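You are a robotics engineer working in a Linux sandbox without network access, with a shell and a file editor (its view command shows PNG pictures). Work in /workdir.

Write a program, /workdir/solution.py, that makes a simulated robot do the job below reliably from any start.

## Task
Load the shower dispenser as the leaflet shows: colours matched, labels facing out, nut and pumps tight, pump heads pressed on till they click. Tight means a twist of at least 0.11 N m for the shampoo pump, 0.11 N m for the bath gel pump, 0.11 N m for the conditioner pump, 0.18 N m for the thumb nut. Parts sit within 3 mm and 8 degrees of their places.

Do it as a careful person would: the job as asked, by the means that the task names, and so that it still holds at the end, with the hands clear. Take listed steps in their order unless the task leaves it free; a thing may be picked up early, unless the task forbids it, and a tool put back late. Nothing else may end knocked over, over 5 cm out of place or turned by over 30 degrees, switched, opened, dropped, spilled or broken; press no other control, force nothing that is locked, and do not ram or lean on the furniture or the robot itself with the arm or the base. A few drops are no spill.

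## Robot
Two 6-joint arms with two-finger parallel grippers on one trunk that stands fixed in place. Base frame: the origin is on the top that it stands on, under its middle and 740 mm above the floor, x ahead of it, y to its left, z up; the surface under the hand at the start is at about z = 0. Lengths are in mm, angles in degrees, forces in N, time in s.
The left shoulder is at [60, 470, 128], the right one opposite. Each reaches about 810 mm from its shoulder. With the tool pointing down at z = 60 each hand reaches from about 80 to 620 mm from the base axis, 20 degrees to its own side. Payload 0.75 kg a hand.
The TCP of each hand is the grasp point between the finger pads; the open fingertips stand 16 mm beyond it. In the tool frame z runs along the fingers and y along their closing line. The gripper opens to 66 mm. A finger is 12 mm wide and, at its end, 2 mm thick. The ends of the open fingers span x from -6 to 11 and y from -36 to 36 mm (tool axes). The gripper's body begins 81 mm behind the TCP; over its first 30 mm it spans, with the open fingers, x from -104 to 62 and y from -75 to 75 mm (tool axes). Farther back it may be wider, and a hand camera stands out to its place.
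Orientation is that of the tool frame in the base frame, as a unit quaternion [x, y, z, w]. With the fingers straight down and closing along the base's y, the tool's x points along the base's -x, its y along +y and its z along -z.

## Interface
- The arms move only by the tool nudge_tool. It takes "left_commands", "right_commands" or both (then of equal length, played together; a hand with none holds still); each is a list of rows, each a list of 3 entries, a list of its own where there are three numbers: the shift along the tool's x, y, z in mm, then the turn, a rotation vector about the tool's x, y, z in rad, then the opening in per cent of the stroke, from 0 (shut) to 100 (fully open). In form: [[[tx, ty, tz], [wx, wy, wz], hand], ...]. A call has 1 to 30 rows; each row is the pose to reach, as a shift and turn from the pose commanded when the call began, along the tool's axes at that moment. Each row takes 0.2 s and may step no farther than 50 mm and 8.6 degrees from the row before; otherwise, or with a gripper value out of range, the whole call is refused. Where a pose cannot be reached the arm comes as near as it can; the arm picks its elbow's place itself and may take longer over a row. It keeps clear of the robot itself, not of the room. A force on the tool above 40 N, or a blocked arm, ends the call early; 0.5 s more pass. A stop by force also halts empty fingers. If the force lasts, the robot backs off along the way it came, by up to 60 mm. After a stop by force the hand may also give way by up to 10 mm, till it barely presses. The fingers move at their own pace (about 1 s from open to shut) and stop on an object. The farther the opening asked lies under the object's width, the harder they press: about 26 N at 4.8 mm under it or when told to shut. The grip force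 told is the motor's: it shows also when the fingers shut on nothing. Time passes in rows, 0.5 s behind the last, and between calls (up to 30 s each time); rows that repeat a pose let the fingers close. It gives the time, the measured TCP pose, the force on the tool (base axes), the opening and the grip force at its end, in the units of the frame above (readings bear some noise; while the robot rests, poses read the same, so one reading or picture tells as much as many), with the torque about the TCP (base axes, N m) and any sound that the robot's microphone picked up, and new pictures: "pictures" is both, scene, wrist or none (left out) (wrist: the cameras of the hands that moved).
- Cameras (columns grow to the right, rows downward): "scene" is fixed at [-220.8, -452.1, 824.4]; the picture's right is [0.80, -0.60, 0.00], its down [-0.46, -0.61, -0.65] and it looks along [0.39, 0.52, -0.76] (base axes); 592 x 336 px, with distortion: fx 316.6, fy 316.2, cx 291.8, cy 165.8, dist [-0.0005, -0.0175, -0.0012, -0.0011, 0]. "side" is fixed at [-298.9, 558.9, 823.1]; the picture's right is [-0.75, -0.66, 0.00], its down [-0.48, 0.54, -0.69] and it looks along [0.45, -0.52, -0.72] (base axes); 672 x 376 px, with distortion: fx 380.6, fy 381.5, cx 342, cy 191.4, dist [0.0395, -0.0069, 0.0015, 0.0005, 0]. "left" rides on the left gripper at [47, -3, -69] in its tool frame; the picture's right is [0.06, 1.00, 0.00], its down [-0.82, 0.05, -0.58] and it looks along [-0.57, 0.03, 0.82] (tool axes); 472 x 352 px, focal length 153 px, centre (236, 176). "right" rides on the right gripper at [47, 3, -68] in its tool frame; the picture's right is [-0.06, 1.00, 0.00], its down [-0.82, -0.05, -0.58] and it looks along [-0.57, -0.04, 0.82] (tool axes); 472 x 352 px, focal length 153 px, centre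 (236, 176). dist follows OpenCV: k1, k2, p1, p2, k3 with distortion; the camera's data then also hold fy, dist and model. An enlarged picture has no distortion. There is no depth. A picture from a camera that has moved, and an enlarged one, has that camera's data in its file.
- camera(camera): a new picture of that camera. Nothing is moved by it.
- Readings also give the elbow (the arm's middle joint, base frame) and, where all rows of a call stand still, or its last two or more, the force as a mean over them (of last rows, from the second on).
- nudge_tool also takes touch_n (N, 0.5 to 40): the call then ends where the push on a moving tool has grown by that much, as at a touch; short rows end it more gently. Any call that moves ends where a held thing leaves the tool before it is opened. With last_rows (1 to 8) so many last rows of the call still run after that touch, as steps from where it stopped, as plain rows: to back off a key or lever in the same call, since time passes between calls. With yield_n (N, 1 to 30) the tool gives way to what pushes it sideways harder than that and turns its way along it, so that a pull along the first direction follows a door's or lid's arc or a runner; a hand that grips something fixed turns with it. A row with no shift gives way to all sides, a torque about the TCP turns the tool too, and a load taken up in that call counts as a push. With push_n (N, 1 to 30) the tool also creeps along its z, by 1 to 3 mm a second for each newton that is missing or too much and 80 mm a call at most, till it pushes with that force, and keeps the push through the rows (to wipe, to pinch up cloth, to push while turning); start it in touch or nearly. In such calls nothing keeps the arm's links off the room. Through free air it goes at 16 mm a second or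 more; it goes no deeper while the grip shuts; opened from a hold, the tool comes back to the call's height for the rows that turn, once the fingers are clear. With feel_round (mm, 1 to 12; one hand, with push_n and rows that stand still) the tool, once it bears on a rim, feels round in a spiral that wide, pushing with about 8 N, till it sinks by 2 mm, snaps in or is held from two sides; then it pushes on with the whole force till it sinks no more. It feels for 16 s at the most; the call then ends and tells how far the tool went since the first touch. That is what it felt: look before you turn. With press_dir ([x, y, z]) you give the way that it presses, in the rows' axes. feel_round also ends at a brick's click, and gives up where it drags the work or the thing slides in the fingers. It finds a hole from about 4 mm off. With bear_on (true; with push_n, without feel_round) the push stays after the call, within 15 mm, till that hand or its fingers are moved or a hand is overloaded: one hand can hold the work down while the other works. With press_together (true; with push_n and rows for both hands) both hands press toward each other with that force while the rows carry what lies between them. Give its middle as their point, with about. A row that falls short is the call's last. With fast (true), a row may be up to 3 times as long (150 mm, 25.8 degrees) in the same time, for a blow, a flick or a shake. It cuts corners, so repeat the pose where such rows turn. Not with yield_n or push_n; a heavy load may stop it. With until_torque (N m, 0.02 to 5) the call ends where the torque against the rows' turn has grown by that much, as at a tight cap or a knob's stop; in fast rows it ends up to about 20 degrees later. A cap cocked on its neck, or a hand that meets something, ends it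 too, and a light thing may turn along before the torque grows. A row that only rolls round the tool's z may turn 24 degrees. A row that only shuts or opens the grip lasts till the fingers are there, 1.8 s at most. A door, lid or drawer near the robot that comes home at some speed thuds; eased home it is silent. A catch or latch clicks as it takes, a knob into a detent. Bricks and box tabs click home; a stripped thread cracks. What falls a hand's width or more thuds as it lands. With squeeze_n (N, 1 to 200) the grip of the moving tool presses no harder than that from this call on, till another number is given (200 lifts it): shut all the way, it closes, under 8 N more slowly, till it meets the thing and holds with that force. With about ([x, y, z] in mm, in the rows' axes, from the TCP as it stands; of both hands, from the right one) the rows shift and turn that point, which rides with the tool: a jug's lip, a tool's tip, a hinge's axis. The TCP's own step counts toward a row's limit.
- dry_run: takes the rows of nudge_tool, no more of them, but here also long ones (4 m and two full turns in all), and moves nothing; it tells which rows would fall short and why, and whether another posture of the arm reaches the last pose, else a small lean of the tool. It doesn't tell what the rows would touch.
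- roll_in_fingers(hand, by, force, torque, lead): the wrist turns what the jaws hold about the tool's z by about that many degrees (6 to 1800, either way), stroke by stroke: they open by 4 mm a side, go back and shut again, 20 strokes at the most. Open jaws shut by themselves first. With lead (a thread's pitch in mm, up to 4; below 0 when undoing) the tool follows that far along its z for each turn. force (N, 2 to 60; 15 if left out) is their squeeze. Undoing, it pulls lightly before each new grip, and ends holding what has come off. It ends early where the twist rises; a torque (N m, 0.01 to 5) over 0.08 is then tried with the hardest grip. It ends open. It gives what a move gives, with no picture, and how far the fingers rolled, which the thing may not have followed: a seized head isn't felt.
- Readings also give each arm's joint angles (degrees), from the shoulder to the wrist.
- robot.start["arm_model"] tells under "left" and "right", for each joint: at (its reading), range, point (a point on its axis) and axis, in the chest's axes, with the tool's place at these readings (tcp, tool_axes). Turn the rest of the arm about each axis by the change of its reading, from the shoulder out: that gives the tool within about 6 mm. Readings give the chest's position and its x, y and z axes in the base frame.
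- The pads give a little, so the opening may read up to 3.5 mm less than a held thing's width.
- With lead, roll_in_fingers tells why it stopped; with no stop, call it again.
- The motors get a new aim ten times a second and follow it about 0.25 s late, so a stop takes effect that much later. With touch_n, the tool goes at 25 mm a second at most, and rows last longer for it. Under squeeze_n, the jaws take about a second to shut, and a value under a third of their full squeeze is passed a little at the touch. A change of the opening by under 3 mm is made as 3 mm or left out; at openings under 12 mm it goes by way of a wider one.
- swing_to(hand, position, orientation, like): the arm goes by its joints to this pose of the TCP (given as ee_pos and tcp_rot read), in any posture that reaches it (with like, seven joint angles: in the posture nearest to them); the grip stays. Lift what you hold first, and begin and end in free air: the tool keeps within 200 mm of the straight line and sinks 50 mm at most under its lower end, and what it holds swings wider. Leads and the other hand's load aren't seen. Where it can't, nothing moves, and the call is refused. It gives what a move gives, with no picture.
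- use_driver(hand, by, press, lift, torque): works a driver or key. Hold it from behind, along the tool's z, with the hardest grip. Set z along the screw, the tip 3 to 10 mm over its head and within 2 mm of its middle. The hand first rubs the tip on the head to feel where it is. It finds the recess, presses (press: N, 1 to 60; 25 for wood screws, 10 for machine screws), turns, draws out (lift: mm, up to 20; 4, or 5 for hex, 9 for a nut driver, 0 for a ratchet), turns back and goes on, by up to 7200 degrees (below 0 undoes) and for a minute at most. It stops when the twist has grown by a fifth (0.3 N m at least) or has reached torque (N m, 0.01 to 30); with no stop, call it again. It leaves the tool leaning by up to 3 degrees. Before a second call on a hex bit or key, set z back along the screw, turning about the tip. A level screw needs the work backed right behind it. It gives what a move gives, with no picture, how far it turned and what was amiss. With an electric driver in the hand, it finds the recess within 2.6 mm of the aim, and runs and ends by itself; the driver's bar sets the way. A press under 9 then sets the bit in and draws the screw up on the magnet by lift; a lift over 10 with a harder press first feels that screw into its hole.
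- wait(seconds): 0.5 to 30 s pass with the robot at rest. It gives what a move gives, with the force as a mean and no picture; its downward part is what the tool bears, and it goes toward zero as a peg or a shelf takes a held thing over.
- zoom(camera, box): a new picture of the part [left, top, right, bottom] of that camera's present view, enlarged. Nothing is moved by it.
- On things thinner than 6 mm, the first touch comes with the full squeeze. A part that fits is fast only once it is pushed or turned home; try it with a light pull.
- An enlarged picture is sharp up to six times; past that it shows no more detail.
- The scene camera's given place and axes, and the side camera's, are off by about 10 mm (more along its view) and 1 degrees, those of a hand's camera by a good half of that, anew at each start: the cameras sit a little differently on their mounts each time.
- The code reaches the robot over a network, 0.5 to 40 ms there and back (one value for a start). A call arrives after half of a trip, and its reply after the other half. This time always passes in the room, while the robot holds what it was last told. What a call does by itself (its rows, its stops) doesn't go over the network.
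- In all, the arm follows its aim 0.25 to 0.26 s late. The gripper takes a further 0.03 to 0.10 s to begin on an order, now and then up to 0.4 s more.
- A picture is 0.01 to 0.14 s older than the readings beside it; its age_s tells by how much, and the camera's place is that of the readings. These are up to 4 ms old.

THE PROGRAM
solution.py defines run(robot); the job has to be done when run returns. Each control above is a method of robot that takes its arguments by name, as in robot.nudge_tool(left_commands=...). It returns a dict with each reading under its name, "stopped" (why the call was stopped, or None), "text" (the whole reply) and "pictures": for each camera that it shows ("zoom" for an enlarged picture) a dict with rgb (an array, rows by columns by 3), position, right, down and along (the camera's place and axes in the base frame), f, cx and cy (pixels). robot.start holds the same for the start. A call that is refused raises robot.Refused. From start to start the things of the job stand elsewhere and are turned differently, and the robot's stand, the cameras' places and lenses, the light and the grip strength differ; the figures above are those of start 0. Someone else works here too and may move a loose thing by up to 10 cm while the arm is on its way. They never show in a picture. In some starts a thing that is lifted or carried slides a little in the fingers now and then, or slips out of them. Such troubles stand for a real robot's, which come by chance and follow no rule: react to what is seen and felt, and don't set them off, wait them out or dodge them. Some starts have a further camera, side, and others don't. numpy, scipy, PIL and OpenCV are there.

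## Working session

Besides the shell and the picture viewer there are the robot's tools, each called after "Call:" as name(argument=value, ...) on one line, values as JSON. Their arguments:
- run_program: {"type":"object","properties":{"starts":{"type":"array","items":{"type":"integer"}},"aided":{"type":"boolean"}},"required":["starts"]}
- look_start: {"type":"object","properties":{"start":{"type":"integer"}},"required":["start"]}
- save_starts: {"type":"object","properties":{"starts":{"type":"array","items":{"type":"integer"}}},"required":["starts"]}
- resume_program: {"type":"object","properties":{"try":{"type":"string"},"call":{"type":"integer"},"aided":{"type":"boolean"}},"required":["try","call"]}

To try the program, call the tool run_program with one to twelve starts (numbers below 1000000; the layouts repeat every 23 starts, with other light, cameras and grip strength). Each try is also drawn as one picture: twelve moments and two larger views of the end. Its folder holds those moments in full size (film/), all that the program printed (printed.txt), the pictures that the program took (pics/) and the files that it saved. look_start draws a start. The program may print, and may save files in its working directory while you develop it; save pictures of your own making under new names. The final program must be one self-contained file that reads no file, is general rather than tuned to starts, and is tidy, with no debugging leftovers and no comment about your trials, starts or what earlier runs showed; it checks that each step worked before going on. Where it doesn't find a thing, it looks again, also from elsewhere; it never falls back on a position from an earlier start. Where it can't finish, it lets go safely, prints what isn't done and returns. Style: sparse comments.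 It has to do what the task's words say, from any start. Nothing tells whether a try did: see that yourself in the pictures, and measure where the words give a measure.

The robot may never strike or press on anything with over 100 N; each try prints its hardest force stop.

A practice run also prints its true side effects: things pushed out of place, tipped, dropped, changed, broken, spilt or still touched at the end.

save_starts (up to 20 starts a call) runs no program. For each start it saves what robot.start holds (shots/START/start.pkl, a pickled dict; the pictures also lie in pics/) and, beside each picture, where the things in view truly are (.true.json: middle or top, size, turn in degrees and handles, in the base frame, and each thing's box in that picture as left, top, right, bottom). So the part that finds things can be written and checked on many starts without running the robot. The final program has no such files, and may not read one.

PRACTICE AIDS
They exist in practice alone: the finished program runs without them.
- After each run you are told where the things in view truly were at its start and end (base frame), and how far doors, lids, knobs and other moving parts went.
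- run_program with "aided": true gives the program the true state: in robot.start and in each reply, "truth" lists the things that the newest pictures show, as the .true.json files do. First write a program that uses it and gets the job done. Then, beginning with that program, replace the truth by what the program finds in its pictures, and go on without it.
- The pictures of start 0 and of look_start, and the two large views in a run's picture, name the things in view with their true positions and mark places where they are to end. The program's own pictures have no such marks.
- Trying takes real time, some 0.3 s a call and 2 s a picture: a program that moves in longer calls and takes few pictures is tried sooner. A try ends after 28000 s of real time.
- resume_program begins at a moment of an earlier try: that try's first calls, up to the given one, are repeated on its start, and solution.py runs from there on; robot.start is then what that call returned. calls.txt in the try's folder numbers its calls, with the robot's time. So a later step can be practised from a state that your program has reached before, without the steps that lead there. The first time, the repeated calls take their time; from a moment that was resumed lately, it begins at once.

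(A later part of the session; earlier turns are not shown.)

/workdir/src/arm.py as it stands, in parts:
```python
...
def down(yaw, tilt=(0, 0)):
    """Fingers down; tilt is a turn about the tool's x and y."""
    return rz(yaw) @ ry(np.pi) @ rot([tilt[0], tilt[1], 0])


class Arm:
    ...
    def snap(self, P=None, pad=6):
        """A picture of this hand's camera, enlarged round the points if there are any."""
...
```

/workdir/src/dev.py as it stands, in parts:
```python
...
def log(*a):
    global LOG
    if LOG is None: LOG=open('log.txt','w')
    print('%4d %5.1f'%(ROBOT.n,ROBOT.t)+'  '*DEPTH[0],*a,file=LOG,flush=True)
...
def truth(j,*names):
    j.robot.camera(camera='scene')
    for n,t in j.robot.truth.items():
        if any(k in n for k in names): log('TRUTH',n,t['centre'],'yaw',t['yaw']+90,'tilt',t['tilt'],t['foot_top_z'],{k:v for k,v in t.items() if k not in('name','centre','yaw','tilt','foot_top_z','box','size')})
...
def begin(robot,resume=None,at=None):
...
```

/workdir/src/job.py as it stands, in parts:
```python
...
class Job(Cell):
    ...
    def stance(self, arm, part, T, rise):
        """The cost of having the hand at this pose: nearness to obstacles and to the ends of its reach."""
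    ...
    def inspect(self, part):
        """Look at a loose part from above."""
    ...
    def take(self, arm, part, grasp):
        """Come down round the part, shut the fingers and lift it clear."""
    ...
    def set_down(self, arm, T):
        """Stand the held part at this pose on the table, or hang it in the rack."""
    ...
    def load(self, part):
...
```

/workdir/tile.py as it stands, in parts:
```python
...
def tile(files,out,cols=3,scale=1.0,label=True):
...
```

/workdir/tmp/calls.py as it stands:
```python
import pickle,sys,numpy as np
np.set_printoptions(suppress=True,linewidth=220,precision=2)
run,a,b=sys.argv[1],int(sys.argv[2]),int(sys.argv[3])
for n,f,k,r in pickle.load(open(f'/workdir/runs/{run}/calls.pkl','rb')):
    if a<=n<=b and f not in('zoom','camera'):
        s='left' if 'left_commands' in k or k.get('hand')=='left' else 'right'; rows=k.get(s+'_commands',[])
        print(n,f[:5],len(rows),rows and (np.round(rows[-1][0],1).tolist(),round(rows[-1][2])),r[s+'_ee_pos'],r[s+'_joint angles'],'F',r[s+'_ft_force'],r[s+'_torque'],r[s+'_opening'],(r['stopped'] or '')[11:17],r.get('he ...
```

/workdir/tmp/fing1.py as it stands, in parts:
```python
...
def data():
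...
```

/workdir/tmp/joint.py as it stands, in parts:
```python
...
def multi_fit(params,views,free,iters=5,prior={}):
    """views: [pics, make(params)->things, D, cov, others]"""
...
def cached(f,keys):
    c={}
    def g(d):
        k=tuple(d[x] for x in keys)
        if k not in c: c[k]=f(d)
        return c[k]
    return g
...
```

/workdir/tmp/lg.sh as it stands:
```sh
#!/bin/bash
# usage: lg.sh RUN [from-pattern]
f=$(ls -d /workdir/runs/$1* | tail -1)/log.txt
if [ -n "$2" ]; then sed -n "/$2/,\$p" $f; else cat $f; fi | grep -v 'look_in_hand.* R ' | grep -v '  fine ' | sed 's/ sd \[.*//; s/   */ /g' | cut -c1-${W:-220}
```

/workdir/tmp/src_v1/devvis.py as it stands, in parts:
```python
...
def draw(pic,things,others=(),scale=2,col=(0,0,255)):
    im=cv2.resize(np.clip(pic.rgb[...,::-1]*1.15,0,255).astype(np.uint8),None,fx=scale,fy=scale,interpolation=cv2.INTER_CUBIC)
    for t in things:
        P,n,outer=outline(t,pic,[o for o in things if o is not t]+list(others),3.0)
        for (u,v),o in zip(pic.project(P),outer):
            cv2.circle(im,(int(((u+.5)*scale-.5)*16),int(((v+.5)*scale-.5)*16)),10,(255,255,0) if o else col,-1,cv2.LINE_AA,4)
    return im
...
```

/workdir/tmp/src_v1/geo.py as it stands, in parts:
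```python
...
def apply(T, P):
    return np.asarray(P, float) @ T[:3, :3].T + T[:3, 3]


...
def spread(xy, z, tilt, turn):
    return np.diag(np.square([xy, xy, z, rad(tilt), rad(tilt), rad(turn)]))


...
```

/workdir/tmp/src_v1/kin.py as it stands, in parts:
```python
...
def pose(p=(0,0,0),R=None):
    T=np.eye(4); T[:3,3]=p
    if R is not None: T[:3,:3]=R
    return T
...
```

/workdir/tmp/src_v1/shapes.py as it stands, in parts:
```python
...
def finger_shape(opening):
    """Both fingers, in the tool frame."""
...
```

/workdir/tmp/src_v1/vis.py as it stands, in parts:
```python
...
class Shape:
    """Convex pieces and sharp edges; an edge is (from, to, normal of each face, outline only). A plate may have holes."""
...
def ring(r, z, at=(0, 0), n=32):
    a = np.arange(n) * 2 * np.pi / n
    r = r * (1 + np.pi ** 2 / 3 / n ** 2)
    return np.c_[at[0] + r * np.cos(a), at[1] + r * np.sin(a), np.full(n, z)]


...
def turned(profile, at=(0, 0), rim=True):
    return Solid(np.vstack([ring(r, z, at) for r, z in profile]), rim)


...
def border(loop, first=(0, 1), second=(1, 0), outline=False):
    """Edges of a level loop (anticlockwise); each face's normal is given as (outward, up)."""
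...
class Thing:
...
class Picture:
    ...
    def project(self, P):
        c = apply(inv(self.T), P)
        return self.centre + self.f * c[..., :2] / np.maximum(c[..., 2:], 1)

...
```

```bash
cd /workdir; cat tmp/refit.py; cat src/devvis.py; W=200 tmp/lg.sh 022_start0 'recover shampoo pump the shampoo pump does not' | head -24; python tmp/calls.py 022_start0 625 642; cat start0/pics/000_scene.json
```

```text
import sys,pickle,re; sys.path[:0]=['src','.','tmp']
from shapes import *
from devvis import *
from tile import tile
np.set_printoptions(suppress=True,linewidth=200,precision=2)
def load(run,who,tints=None,least=0.7):
    for l in open(f'runs/{run}/log.txt'):
        m=re.search(r'fit#(\d+) (\w+) (\w+) (R?) +([\d.]+)',l)
        if m and m[2] in who and (tints is None or m[3] in tints) and float(m[5])>least:
            th,pp,cov,piv,oth,rough,x=pickle.load(open(f'runs/{run}/fits/{int(m[1]):03d}.pkl','rb')); pics=[]
            for rgb,T,f,c,tb in pp:
                p=Picture(dict(rgb=rgb,f=f,cx=c[0]+.5,cy=c[1]+.5,position=T[:3,3],right=T[:3,0],down=T[:3,1],along=T[:3,2]),tb); pics.append(p)
            D=motion(x,piv)
            yield int(m[1]),m[4],pics,[Thing(s,D@T,t) for T,t,s in th],[Thing(s,T,t) for T,t,s in oth]
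def base(d):
    wide,long,top,rim,bore,low=[d[k] for k in 'wide long top rim bore low'.split()]; pt=d['pt']; X=d['px']
    solids=[block(d['pf'],d['pb'],-d['pl'],d['pl'],d['p0'],pt,1),turned([(d['pr'],pt),(d['pr'],d['pz']-.4),(d['pr']-.4,d['pz'])],(X,0)),turned([(d['sr'],d['pz']),(d['sr'],d['sz']-.6),(d['sr']-.6,d['sz'])],(X,0))]
    solids+=[turned([(d['cr'],pt),(d['cr'],d['cz'])],(x,y)) for x in(d['c0'],d['c1']) for y in(-d['cy'],d['cy'])]
    walls=[(bore,wide,3-long,long-3),(3-wide,wide-3,PITCH+bore,long),(-wide,wide,bore,PITCH-bore)]
    for s in 1,-1:
        for box,bevel in zip(walls,(rim-bore)*np.array([[1,0,0,0],[0,0,1,0],[0,0,1,-1]])):
            solids.append(Solid(np.vstack([oblong(*box,pt),oblong(*box,low),oblong(*(box+bevel),top)])*[s,s,1],False))
    edges=border(ring(d['pr'],d['pz'],(X,0)))+border(oblong(-wide,wide,-long,long,top,5))
    for y in -PITCH,0,PITCH:
        edges+=border(oblong(-rim,rim,y-rim,y+rim,top,2),(0,1),(-.8,.6))+border(oblong(-bore,bore,y-bore,y+bore,low,1.5),(-.8,.6),(-1,0))
    return Shape(solids,edges)
if __name__=='__main__':
    d=dict(wide=28.4,long=88.3,top=31.8,rim=23.2,bore=21.8,low=29.3,pt=5.8,p0=0,px=52.2,pf=-33,pb=70,pl=109.5,pr=8.9,pz=110,sr=2.6,sz=126,cr=3.8,cz=8,c0=-23.6,c1=60.5,cy=100)
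    V=[]
    for n,r,pics,th,oth in load('012_start4',('see_base','home','check'),('None',)):
        if len(V)%1==0 and (n<23 or n in(32,38,41,42,53,59,62,63)): V.append([pics[-1:] if n<23 else pics,th[0].T,None,spread(3,3,1,1),oth+th[1:]])
    print(len(V)); d=shape_fit(base,d,V,[k for k in d if k!='top'],iters=5,others=lambda v:v[4],verbose=False); print({k:float(v) for k,v in d.items()})
    tile([draw(p,[Thing(base(d),v[1])],v[4],1) for v in V[4:7]+V[-6:-3] for p in v[0]],'tmp/a.png',3)
from vis import *
def draw(pic,things,others=(),scale=2,col=(0,0,255)):
    im=cv2.resize(np.clip(pic.rgb[...,::-1]*1.15,0,255).astype(np.uint8),None,fx=scale,fy=scale,interpolation=cv2.INTER_CUBIC)
    for t in things:
        P,n,outer=outline(t,pic,[o for o in things if o is not t]+list(others),3.0)
        for (u,v),o in zip(pic.project(P),outer):
            cv2.circle(im,(int(((u+.5)*scale-.5)*16),int(((v+.5)*scale-.5)*16)),10,(255,255,0) if o else col,-1,cv2.LINE_AA,4)
    return im
def shape_fit(make,params,views,free,iters=4,others=lambda v:(),verbose=True):
    """views: list of [pics, T, tint, cov]; adjusts params and each T."""
    params=dict(params)
    for it in range(iters):
        sh=make(params); H=np.eye(len(free))*0.05; g=np.zeros(len(free))
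        alt=[make({**params,k:params[k]+0.2}) for k in free]
        for v in views:
            pics,T,tint,cov=v[:4]; oth=others(v)
            f=fit([Thing(sh,T,tint)],pics,cov,others=oth,width=2.0); v[1]=T=f.move@T
            if f.share<0.4: continue
            rows=[]
            for pic in pics:
                P,n,outer=outline(Thing(sh,T,tint),pic,oth)
                if not len(P): continue
                uv=pic.project(P); J=np.einsum('nk,nkj->nj',n,pixel_rates(pic,P,T[:3,3]))
                off,w=edge_peaks(pic,uv,n,outer,tint,6)
                cols=[]
                from scipy.spatial import cKDTree
                for a in alt:
                    P2,n2,_=outline(Thing(a,T,tint),pic,(),0.7); uv2=pic.project(P2)
                    d,i=cKDTree(np.c_[uv2,n2*6]).query(np.c_[uv,n*6])
                    cols.append(np.where(d<3,((uv2[i]-uv)*n2[i]).sum(1),0)/0.2)
                rows.append((np.c_[np.array(cols).T,J],off,w))
            J,off,w=(np.concatenate(x) for x in zip(*rows))
            w=w*np.exp(-.5*(off/(2.0 if it<iters-2 else 1.2))**2); w=w/(w.sum(1,keepdims=True)+.08)
            A=(J.T*w.sum(1))@J; b=J.T@(w*off).sum(1); n=len(free)
            K=np.linalg.inv(A[n:,n:]+np.linalg.inv(cov)*1)
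            H+=A[:n,:n]-A[:n,n:]@K@A[n:,:n]; g+=b[:n]-A[:n,n:]@K@b[n:]
        d=np.linalg.solve(H,g)
        for k,x in zip(free,d): params[k]=round(params[k]+float(np.clip(x*1.2,-1,1)),2)
        if verbose: print(it,{k:params[k] for k in free},flush=True)
    if verbose: print('sd',dict(zip(free,np.sqrt(np.diag(np.linalg.inv(H))).round(2).tolist())))
    return params
 625 518.6 > recover shampoo pump the shampoo pump does not go in
 626 519.4 < set_opening 0.0 -> 29.8 26N
 627 520.5 > set_down right T([ 224.1 -282.1 115.1] y-19 l0)
 628 524.4 < go right T([ 221.7 -284. 249.6] y-138 l138) q[ 57. -48. 133. -13. 55. 20.]
 629 524.4 fit#217 look_in_hand green 0.77 n344 [-0.4 -0.4 -0.1 | -3.6 3.8 0.1]
 634 528.2 < settle False [-0.2 -0.1 -1.8 | -0.4 -0.1 -0.1]
 638 533.3 < settle True [0.1 0.8 -0.7 | -0.5 0.0 0.0]
 639 534.4 > let_go right
 641 536.6 < set_opening 38.4 -> 38.7 0N
 642 537.7 > load shampoo pump
 642 537.7 > bring shampoo pump
 642 537.7 > inspect shampoo pump
 643 539.7 < go right T([ 251.8 -245.2 273. ] y-131 l180) q[ 50. -11. 94. -0. 98. 1.]
 644 539.7 fit#219 look green R 1.00 n323 [0.9 2.8 4.9 | 0.0 0.0 -8.7]
 645 539.7 fit#220 look green 1.00 n322 [0.3 0.1 -0.0 | -0.0 0.1 -0.0]
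 645 539.7 < plan_to_seat (10.9, right, T([-0.5 -1.9 19.6] y-105 l153), T([0. 0. 0.] y0 l0))
 645 539.7 < plan_to_seat (10.9, right, T([-0.5 -1.9 19.6] y-105 l153), T([0. 0. 0.] y0 l0))
 645 539.7 > take right shampoo pump T([-0.5 -1.9 19.6] y-105 l153)
 646 542.8 < go right T([ 223.9 -280.6 179.6] y-133 l153) q[ 50. -37. 136. -1. 54. 3.]
 647 542.8 fit#221 look green 0.74 n396 [-0.8 -1.8 -4.2 | -0.1 0.0 -0.5]
 648 543.8 < settle True [-1.3 -0.1 -1.6 | -0.6 0.1 0.3]
 649 543.8 fit#222 look green 0.66 n416 [0.0 0.2 -0.4 | 0.1 0.1 1.5]
 650 544.7 < settle True [-0.5 -0.0 1.2 | 0.2 -0.1 0.2]
 651 544.7 fit#223 look green 0.80 n409 [0.1 -0.2 -0.1 | -0.0 -0.2 1.2]
625 nudge 2 ([-19.9, -0.0, -19.0], 0) [166.4, 107.0, 152.1] [81.1, 22.5, 0.0, 82.4, -7.6, 35.8, 10.8] F [-1.4, -6.2, -4.6] [0.28, -0.06, 0.05] 29.8  
626 nudge 1 ([0.0, 0.0, 0.0], 0) [166.4, 107.0, 152.5] [81.1, 22.5, 0.0, 82.3, -7.6, 35.9, 10.8] F [-2.1, -7.1, -5.1] [0.27, -0.03, 0.07] 29.8  
627 nudge 3 ([-29.2, -0.4, -33.2], 0) [168.2, 110.8, 190.4] [80.9, 21.8, 0.0, 75.9, -6.1, 43.1, 9.1] F [-0.2, 1.3, -6.0] [0.23, -0.09, 0.0] 29.8  
628 nudge 16 ([250.0, -158.4, -273.5], 0) [222.6, -289.2, 249.1] [57.5, -48.3, 0.0, 133.1, -13.9, 56.2, 20.4] F [2.2, 4.2, 5.0] [-0.14, 0.2, -0.04] 29.8  
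630 nudge 1 ([0.1, 0.9, 0.4], 0) [222.6, -289.7, 248.2] [59.2, -51.4, 0.0, 136.7, -17.7, 51.4, 24.2] F [2.5, 1.3, 4.7] [-0.1, 0.18, -0.06] 29.8  
631 nudge 1 ([1.0, 1.6, 4.9], 0) [222.8, -286.2, 243.0] [59.4, -50.2, 0.0, 136.8, -17.5, 51.1, 23.9] F [-0.9, -1.2, -2.1] [0.11, -0.15, 0.07] 29.8  
632 nudge 1 ([-1.7, -2.1, -5.7], 0) [221.8, -288.3, 244.9] [59.3, -50.9, 0.0, 136.8, -17.3, 51.4, 23.7] F [-0.2, 1.5, -2.5] [-0.01, 0.02, -0.01] 29.8  
633 nudge 1 ([-1.1, 0.6, 0.2], 0) [222.2, -288.6, 245.6] [59.3, -51.0, 0.0, 136.8, -17.4, 51.3, 23.8] F [2.0, 0.2, -0.1] [-0.17, 0.18, -0.07] 29.8  
634 nudge 1 ([2.1, 0.6, 2.0], 0) [222.3, -287.3, 246.6] [59.6, -51.0, 0.0, 136.8, -17.8, 51.0, 24.4] F [2.9, 1.0, 4.3] [-0.19, 0.23, -0.09] 29.8  
635 nudge 10 ([84.5, -0.1, 79.1], 0) [226.1, -284.4, 145.0] [59.9, -47.2, 0.0, 156.0, -31.6, 28.9, 41.2] F [-6.5, -7.4, 19.7] [-0.26, 0.17, -0.13] 29.8  
636 nudge 2 ([6.4, -0.7, 2.0], 0) [226.2, -284.7, 144.5] [59.7, -47.2, 0.0, 156.1, -31.6, 28.5, 40.6] F [-4.7, -4.4, 21.5] [-0.13, -0.15, 0.0] 29.8  
637 nudge 2 ([1.2, -0.3, 0.9], 0) [222.3, -287.8, 129.4] [59.8, -45.8, 0.0, 157.3, -30.7, 28.4, 40.3] F [1.6, 4.5, 5.0] [-0.19, -0.12, -0.08] 29.8  
638 nudge 1 ([-11.3, 0.0, -7.4], 0) [221.9, -288.9, 135.0] [59.7, -47.4, 0.0, 157.4, -30.3, 28.6, 40.1] F [1.9, 3.6, -0.4] [0.21, -0.14, 0.18] 29.4  
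639 nudge 3 ([9.2, 0.8, 8.9], 0) [223.1, -287.0, 128.7] [59.7, -45.6, 0.0, 157.7, -31.9, 27.3, 41.9] F [-4.2, -4.2, 9.3] [-0.18, 0.2, -0.1] 29.4  
640 nudge 1 ([-7.5, 0.1, -2.8], 0) [223.1, -287.2, 128.8] [59.9, -45.6, 0.0, 157.7, -32.4, 27.5, 43.8] F [-3.3, -6.7, -1.0] [0.21, 0.03, 0.18] 29.4  
641 nudge 1 ([0.0, 0.0, 0.0], 58) [223.1, -287.3, 128.7] [59.9, -45.6, 0.0, 157.7, -32.3, 27.6, 43.6] F [0.5, 0.7, -1.6] [0.19, -0.1, 0.14] 38.7  
642 nudge 3 ([-37.3, 0.0, -35.2], 58) [225.2, -287.5, 178.2] [58.9, -49.8, 0.0, 149.6, -22.8, 37.7, 32.6] F [1.6, 1.2, -5.7] [0.16, -0.18, 0.11] 38.7  
{"position": [-220.8, -452.1, 824.4], "right": [0.7998, -0.6003, 0.0], "down": [-0.4567, -0.6085, -0.649], "along": [0.3896, 0.519, -0.7608], "f": 316.6, "cx": 291.8, "cy": 165.8, "fy": 316.2, "dist": [-0.0005, -0.0175, -0.0012, -0.0011, 0], "model": "radial", "age_s": 0.084}
```

```bash
cd /workdir; cat > solution.py <<'E'
import sys; sys.path.insert(0,'/workdir/src')
import dev
from dev import *
dev.SAVE=2; dev.FINELOG=False
def run(robot):
    j=begin(robot,'/workdir/runs/022_start22/ck_nut_brass.pkl'); data=[]
    def keep(tag,arm,part,pics): data.append((tag,part.tint,arm.T@arm.hold,[(np.uint8(p.rgb),p.T,p.f,p.centre,p.table) for p in pics],arm.opening,arm.T))
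    try:
        for tint,tilt in (('green',20),('orange',0),('pink',-15)):
            part=j.parts['pump',tint]; j.inspect(part); arm=j.arms[1]
            g=[pose([0,0,10.5],down(rad(y),(0,rad(tilt))))@pose([-2.4,0,-9]) for y in range(0,360,15)]
            grasp=min(g,key=lambda g:j.stance(arm,part,part.T@g,116)); log('cost',j.stance(arm,part,part.T@grasp,116))
            j.take(arm,part,grasp)
            for where in ([150,-170,150],[100,-200,200]):
                j.go(arm,pose(where,part.T[:3,:3])@inv(arm.hold)); H=arm.T@arm.hold
                pics=[arm.snap(apply(H,np.vstack([ring(16,0),ring(16,17),ring(5,36),ring(8,-22)])),4),arm.snap(apply(H,np.vstack([ring(16,0),ring(5,-106)])),4)]
                keep('hand',arm,part,pics)
                for cam in ('scene','side'):
                    if cam in robot.start['pictures']:
                        c=Picture(robot.start['pictures'][cam]); uv=c.project(apply(H,[0,0,-35])); w=np.array([c.w,c.h])/12
                        r=j.robot.zoom(camera=cam,box=np.r_[uv-w,uv+w].round(1).tolist()); keep(cam,arm,part,[Picture(r['pictures']['zoom'],arm.table)])
            j.set_down(arm,part.T); truth(j,'pump')
    except Exception: log(traceback.format_exc())
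    pickle.dump(data,open('data.pkl','wb')); pickle.dump(j.robot.calls,open('calls.pkl','wb'))
E
```

```text
(no output)
```

Call:
resume_program(try="runs/022_start22", call=391, aided=true)

```text
start 22: the program ran to its end; ended at 444 s after 94 calls; force stops 0; side effects: none; picture: runs/023_start22/film.png
truly, at the start (base frame, mm): square shampoo bottle middle [149.0, 283.0, 63.0], turned -77.0 degrees; square bath gel bottle middle [201.0, 202.0, 63.0], turned -103.0 degrees; square conditioner bottle middle [252.0, 396.0, 63.0], turned -86.0 degrees; locking yoke middle [17.0, 247.0, 19.0], turned -71.0 degrees; thumb nut middle [159.0, -148.0, 8.0], turned -103.0 degrees; shampoo pump middle [220.0, -332.0, 79.0], turned -90.0 degrees; bath gel pump middle [220.0, -208.0, 79.0], turned -90.0 degrees; conditioner pump middle [220.0, -270.0, 79.0], turned -90.0 degrees; shampoo pump head middle [66.0, -126.0, 11.0], turned -54.0 degrees; bath gel pump head middle [86.0, -352.0, 11.0], turned -84.0 degrees; conditioner pump head middle [66.0, -220.0, 11.0], turned -68.0 degrees; leaflet middle [443.0, 12.0, 133.0], turned -109.0 degrees
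truly, at the end (base frame, mm): square shampoo bottle middle [160.0, 61.0, 71.0], turned -90.0 degrees; square bath gel bottle middle [160.0, 0.0, 71.0], turned -90.0 degrees; square conditioner bottle middle [160.0, -60.0, 71.0], turned -90.0 degrees; locking yoke middle [182.0, 1.0, 116.0], turned -90.0 degrees; thumb nut middle [212.0, 0.0, 126.0], turned 27.0 degrees; shampoo pump middle [220.0, -332.0, 79.0], turned -90.0 degrees; bath gel pump middle [221.0, -209.0, 79.0], turned -90.0 degrees; conditioner pump middle [221.0, -270.0, 79.0], turned -90.0 degrees; shampoo pump head middle [66.0, -126.0, 11.0], turned -54.0 degrees; bath gel pump head middle [86.0, -352.0, 11.0], turned -84.0 degrees; conditioner pump head middle [66.0, -220.0, 11.0], turned -68.0 degrees; leaflet middle [443.0, 12.0, 133.0], turned -109.0 degrees
```

```bash
cd /workdir; W=160 tmp/lg.sh 023 | grep -v '< settle' | tail -42 | grep -v TRUTH | head -20; cat > tmp/v1.py <<'E'
import sys; sys.path[:0]=['src','.','tmp']
from joint import *
def pics_of(pp): return [Picture(dict(rgb=rgb,f=f,cx=c[0]+.5,cy=c[1]+.5,position=T[:3,3],right=T[:3,0],down=T[:3,1],along=T[:3,2]),tb) for rgb,T,f,c,tb in pp]
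data=pickle.load(open('runs/023_start22/data.pkl','rb'))
if __name__=='__main__':
    ims=[]
    for tag,tint,T,pp,op,tool in data:
        for p in pics_of(pp): ims.append(cv2.resize(np.uint8(p.rgb[...,::-1]),(472,int(472*p.h/p.w))))
    ims=[np.pad(i,((0,352-i.shape[0]),(0,0),(0,0))) for i in ims]
    print(len(ims),[d[0] for d in data]); n=len(ims)//3
    tile(ims[:n//2]+ims[n:n+n//2]+ims[2*n:2*n+n//2],'tmp/a.png',n//2)
E
python tmp/v1.py
```

```text
 427 397.7 fit#13 look orange 0.87 n414 [0.4 0.4 -0.3 | 0.0 -0.0 -0.5]
 429 398.8 fit#14 look orange 0.94 n437 [0.1 0.1 -0.6 | -0.1 0.1 -0.2]
 436 404.4 < set_opening 0.0 -> 30.0 27N
 438 406.5 fit#15 look_in_hand orange 0.91 n373 [0.3 0.5 -0.3 | 0.1 -0.1 -0.0]
 439 408.4 < go right T([ 150.9 -168.3 169.5] y-120 l179) q[ 74. -7. 109. -1. 78. 14.]
 442 410.2 < go right T([ 100.9 -198.3 219.5] y-120 l179) q[ 82. -17. 109. -1. 87. 23.]
 444 410.2 > set_down right T([ 214.7 -206. 117.3] y0 l0)
 445 411.8 < go right T([ 215.6 -204.2 252.8] y-120 l179) q[ 60. -10. 96. -0. 94. 0.]
 446 411.8 fit#17 look_in_hand orange 0.91 n373 [0.0 0.0 -0.0 | -0.0 0.0 -0.0]
 450 417.1 > let_go right
 452 418.7 < set_opening 38.4 -> 38.0 0N
 454 419.9 > inspect conditioner pump
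 455 421.1 < go right T([ 243. -227.9 265.9] y-127 l180) q[ 53. -11. 94. 0. 95. 0.]
 456 421.1 fit#19 look pink R 0.93 n326 [0.5 0.5 4.9 | -0.0 -0.0 2.7]
 457 421.1 fit#20 look pink 0.91 n327 [-0.0 -0.0 0.2 | -0.1 0.1 -0.4]
 457 421.1 cost 0.9050748248201346
 457 421.1 > take right conditioner pump T([-0. -0. 19.8] y-150 l165)
 458 422.6 < go right T([ 214.7 -267.9 180.9] y-130 l165) q[ 53. -29. 128. -1. 66. 3.]
 459 422.6 fit#21 look pink 0.83 n392 [-0.6 -1.2 -2.1 | 0.2 -0.2 0.7]
 461 423.4 fit#22 look pink 0.88 n398 [-0.1 0.1 -0.4 | 0.1 -0.0 0.5]
12 ['hand', 'hand', 'hand', 'hand', 'hand', 'hand']
```

View /workdir/tmp/a.png

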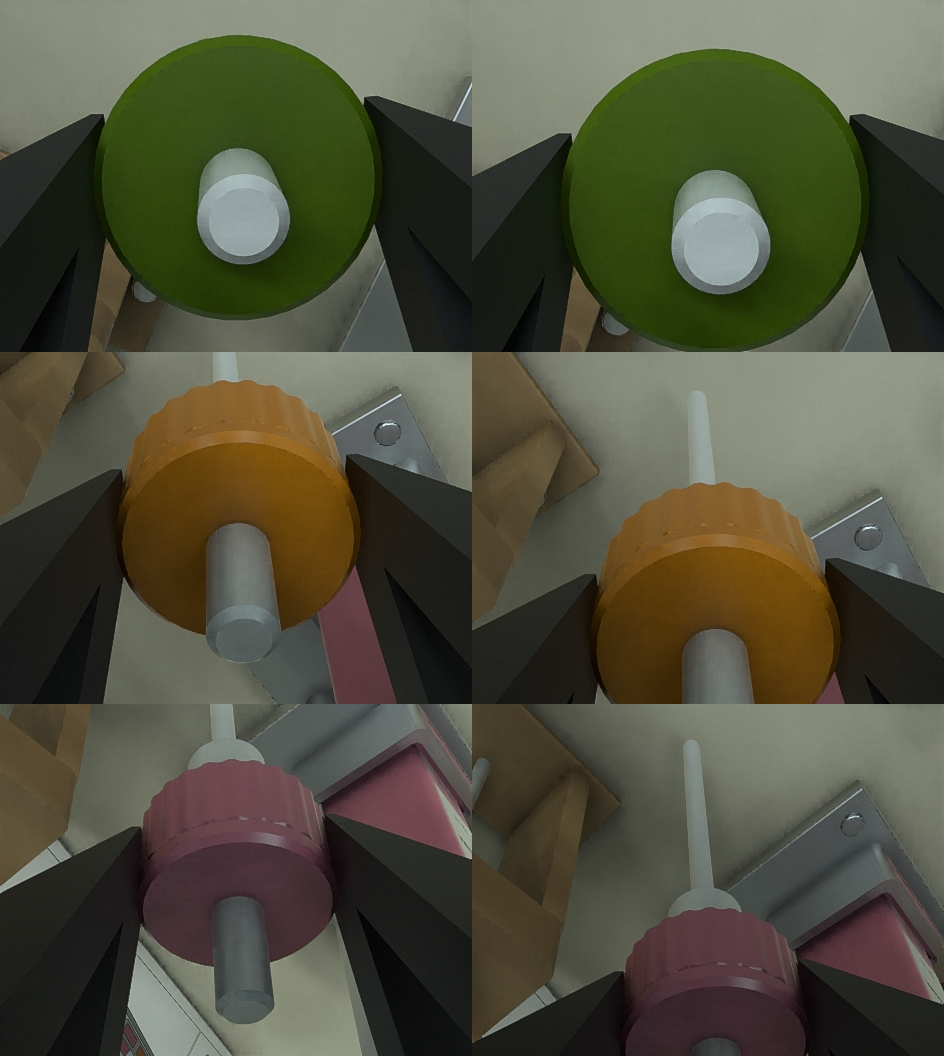

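```bash
cd /workdir; cat > tmp/pump3.py <<'E'
import sys; sys.path[:0]=['src','.','tmp']
from v1 import *
def collar(d):
    return Shape([turned([(d['r0'],0),(d['r0'],d['z1']-2.5),(d['r'],d['z1']-2),(d['r'],d['z1']),(d['rt'],d['z'])])],border(ring(d['rt'],d['z']),(0,1),(.7,.7)))
def stem(d):
    return Shape([turned([(d['s'],d['z']),(d['s'],d['top']-d['c']),(d['s']-d['c'],d['top'])]),turned([(d['t'],-d['L']),(d['t'],-d['cl'])]),turned([(d['cr'],-d['cl']),(d['cr'],0)])],
      border(ring(d['s']-d['c'],d['top'],n=16),(0,1),(.7,.7))+border(ring(d['s'],d['z'],n=16),(1,0),(1,0)))
d=dict(r0=15.1,r=15.1,z1=16,rt=14.1,z=17,s=3.95,c=.8,top=34,t=2.45,L=104,cl=17,cr=7.6)
mc,ms=cached(collar,list(d)),cached(stem,list(d))
def mk(t): return lambda d:[Thing(mc(d),pose(),t),Thing(ms(d),pose())]
V=[]
for tag,tint,T,pp,op,tool in data: V.append([pics_of(pp),mk(tint),T,spread(2,2,1,.1),[Thing(finger_shape(op),tool)]])
for n,r,pics,th,oth in load('023_start22',('look',),None,0.6):
    if not r: V.append([pics,mk(th[0].tint),th[0].T,spread(2,2,.1,.1),oth])
print(len(V)); d=multi_fit(d,V,[k for k in d if k not in('top',)],7)
tile([draw(p,[t.at(v[2]@t.T) for t in v[1](d)],v[4],1) for v in V[0:6:2]+V[6::2] for p in v[0]][:12],'tmp/a.png',4)
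for v,x in zip(V,data): print(gap(inv(x[5])@v[2],inv(x[5])@x[2])*[1,1,1,57,57,57])
E
python tmp/pump3.py
```

```text
18
0 {'r0': 14.87, 'r': 15.04, 'z1': 15.45, 'rt': 14.04, 'z': 16.84, 's': 3.9, 'c': 0.89, 't': 2.33, 'L': 103.0, 'cl': 17.75, 'cr': 7.1}
1 {'r0': 14.83, 'r': 14.96, 'z1': 15.54, 'rt': 13.98, 'z': 16.78, 's': 3.88, 'c': 0.96, 't': 2.34, 'L': 102.0, 'cl': 17.5, 'cr': 7.17}
2 {'r0': 14.78, 'r': 14.93, 'z1': 15.53, 'rt': 13.95, 'z': 16.8, 's': 3.87, 'c': 0.95, 't': 2.33, 'L': 101.0, 'cl': 17.52, 'cr': 7.14}
3 {'r0': 14.76, 'r': 14.9, 'z1': 15.54, 'rt': 13.92, 'z': 16.81, 's': 3.86, 'c': 0.95, 't': 2.33, 'L': 100.0, 'cl': 17.72, 'cr': 7.08}
4 {'r0': 14.73, 'r': 14.88, 'z1': 15.56, 'rt': 13.9, 'z': 16.82, 's': 3.86, 'c': 0.95, 't': 2.34, 'L': 99.0, 'cl': 17.57, 'cr': 7.11}
5 {'r0': 14.77, 'r': 14.87, 'z1': 15.62, 'rt': 13.89, 'z': 16.73, 's': 3.87, 'c': 0.98, 't': 2.35, 'L': 98.0, 'cl': 17.52, 'cr': 7.15}
6 {'r0': 14.76, 'r': 14.86, 'z1': 15.65, 'rt': 13.89, 'z': 16.74, 's': 3.87, 'c': 0.98, 't': 2.35, 'L': 97.41, 'cl': 17.4, 'cr': 7.18}
sd {'r0': 0.01, 'r': 0.01, 'z1': 0.02, 'rt': 0.01, 'z': 0.01, 's': 0.0, 'c': 0.01, 't': 0.01, 'L': 0.33, 'cl': 0.21, 'cr': 0.1}
[ 0.87 -0.98 -1.17  0.1  -0.02  0.03]
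[ 0.44 -1.7  -1.4   2.24 -1.63  0.84]
[ 1.63 -0.79 -1.29  0.05  0.22  0.  ]
[ 1.47 -0.98 -1.34  0.09  0.23  0.  ]
[ 1.49 -1.15 -1.45  0.12  0.07 -0.03]
[ 1.36 -0.8  -1.3   0.08  0.03 -0.02]
```

View /workdir/tmp/a.png

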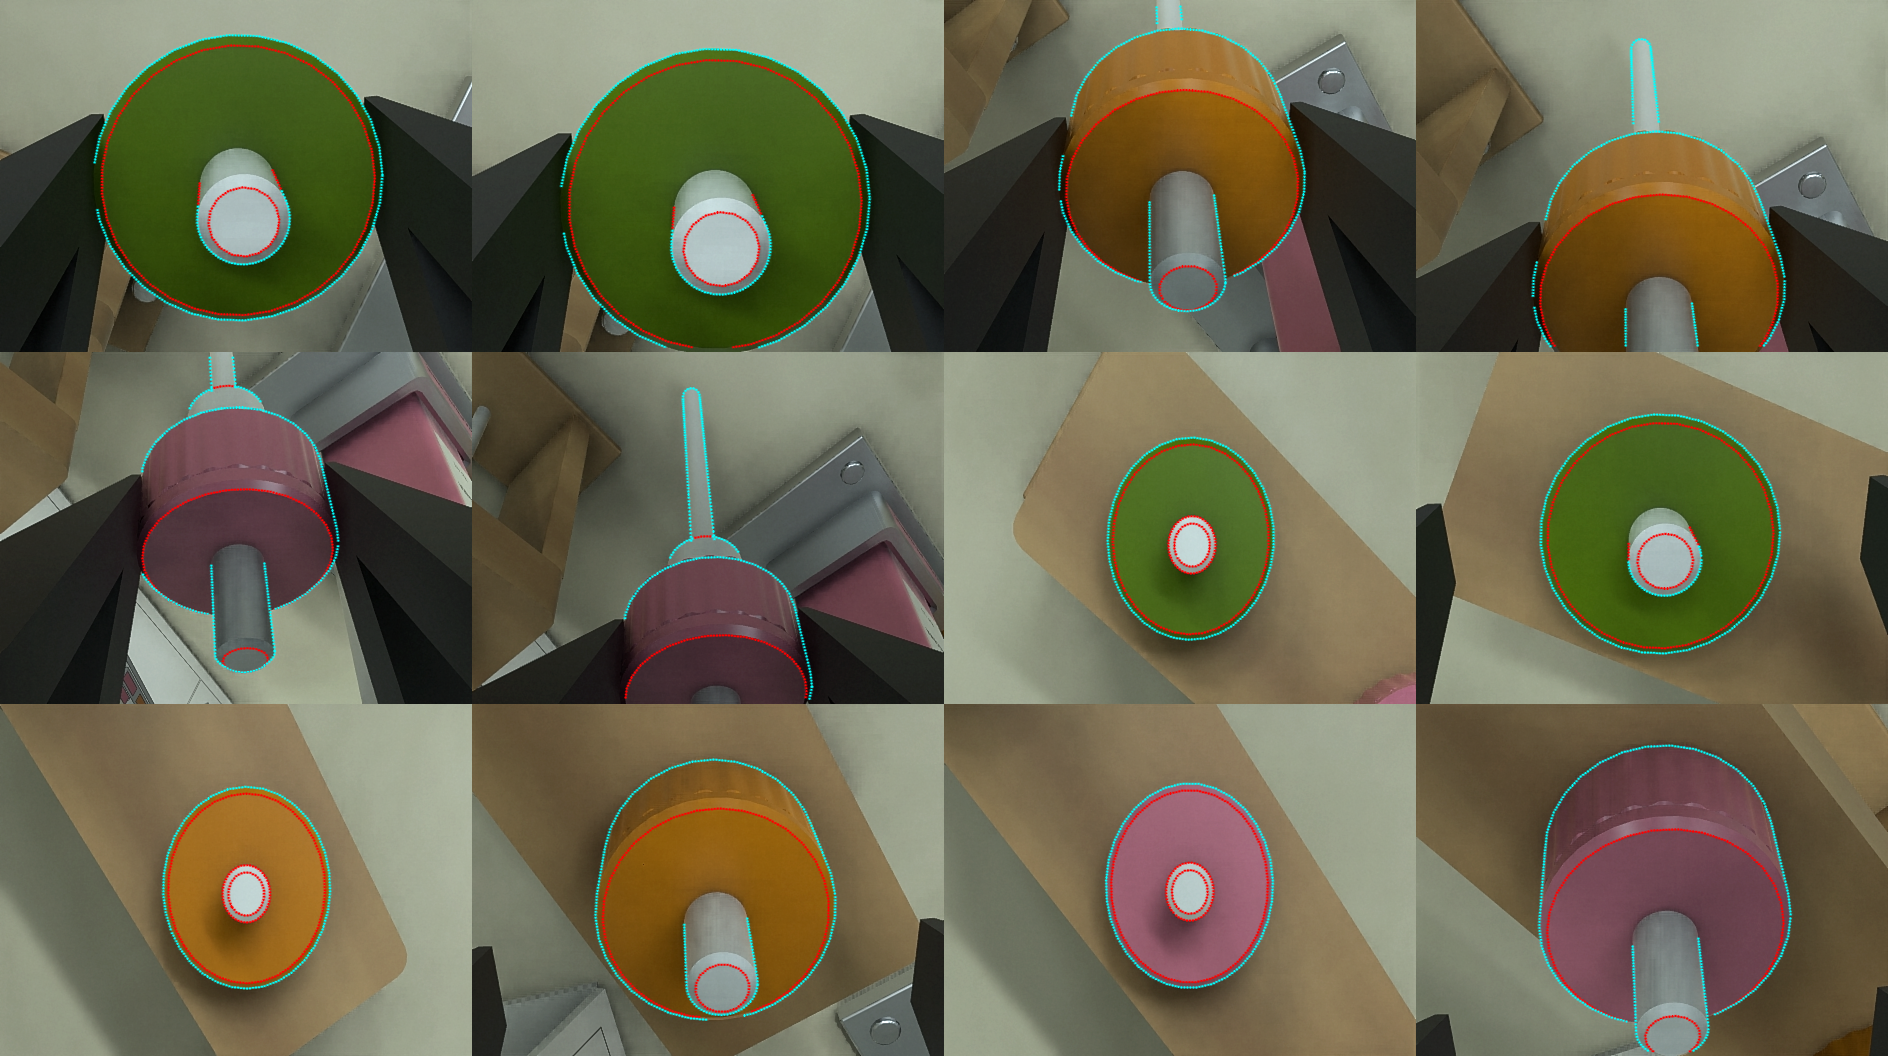

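```bash
cd /workdir; cat > tmp/scale.py <<'E'
import re,glob,sys,numpy as np
for f in sorted(sum((glob.glob(f'runs/{r}*/log.txt') for r in sys.argv[1:]),[])):
    cur=None
    for l in open(f):
        m=re.search(r'> inspect (.*)',l)
        if m: cur=[m[1]]; z=0
        if cur:
            m=re.search(r'fit#\d+ look \w+ R? +[\d.]+ n\d+ \[(\S+) (\S+) (\S+)',l)
            if m: z+=float(m[3]); cur.append(round(z,1))
            m=re.search(r'set_opening 0.0 -> (\S+)',l)
            if m: print(f[5:-8],*cur,'op',m[1]); cur=None
E
python tmp/scale.py 020 021 022 023 | sort -k3,4 -s | awk '{print}' | cut -c1-110
```

```text
022_start22 yoke -0.8 4.9 3.3 4.1 3.9 op 39.0
022_start0 yoke -2.5 -2.6 -2.6 -2.6 -2.7 op 39.0
022_start1 nut 0.9 1.3 1.2 1.3 0.7 op 25.3
022_start0 nut 1.7 1.9 0.6 0.9 0.8 op 25.9
022_start22 nut 3.1 3.8 3.2 3.3 2.8 op 25.8
022_start1 yoke 6.6 6.6 5.5 6.3 6.1 op 39.0
022_start1 conditioner bottle -0.1 0.3 0.0 0.1 0.4 op 41.0
022_start22 conditioner bottle -1.2 -1.0 -0.8 -0.4 -0.8 op 41.0
022_start10 conditioner bottle -1.4 -1.4 -1.7 -1.3 -0.6 op 41.0
022_start0 shampoo bottle 0.2 0.2 0.6 0.6 0.6 op 41.0
022_start1 shampoo bottle 0.8 1.0 1.4 1.8 0.8 op 41.0
022_start0 conditioner bottle 1.2 1.5 1.2 1.6 1.3 op 41.0
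022_start22 shampoo bottle 1.7 2.1 1.9 2.5 2.4 op 40.9
022_start0 bath gel bottle 0.8 0.8 0.6 1.1 1.2 op 41.0
022_start1 bath gel bottle 1.1 1.3 1.8 2.1 1.5 op 41.0
022_start22 bath gel bottle 1.1 1.2 1.4 1.6 1.0 op 40.9
022_start22 bath gel pump 5.6 6.0 3.9 3.8 3.3 op 29.8
023_start22 bath gel pump 5.7 6.0 4.0 3.7 3.1 op 30.0
020_start4 conditioner head -2.5 -2.5 -2.0 -1.5 -1.6 op 23.4
021_start4 conditioner head -2.5 -2.6 -2.0 -2.0 -1.5 op 23.4
020_start4 conditioner pump 3.0 3.2 0.1 -0.3 -0.9 op 29.7
022_start22 shampoo pump 3.7 3.5 1.3 1.1 -0.0 op 29.6
022_start1 shampoo pump 3.8 3.5 0.4 0.3 -0.0 op 30.1
022_start0 shampoo pump 4.3 4.7 0.8 0.8 0.0 op 29.8
022_start0 shampoo pump 4.9 4.9 0.7 0.3 0.2 op 29.8
022_start1 shampoo pump 4.9 5.2 2.5 2.2 1.8 op 29.9
023_start22 conditioner pump 4.9 5.1 3.0 2.6 1.5 op 29.8
022_start22 shampoo pump 7.1 7.5 5.5 5.2 4.2 op 29.6
023_start22 shampoo pump 7.1 7.5 4.7 4.3 3.5 op 30.0
```

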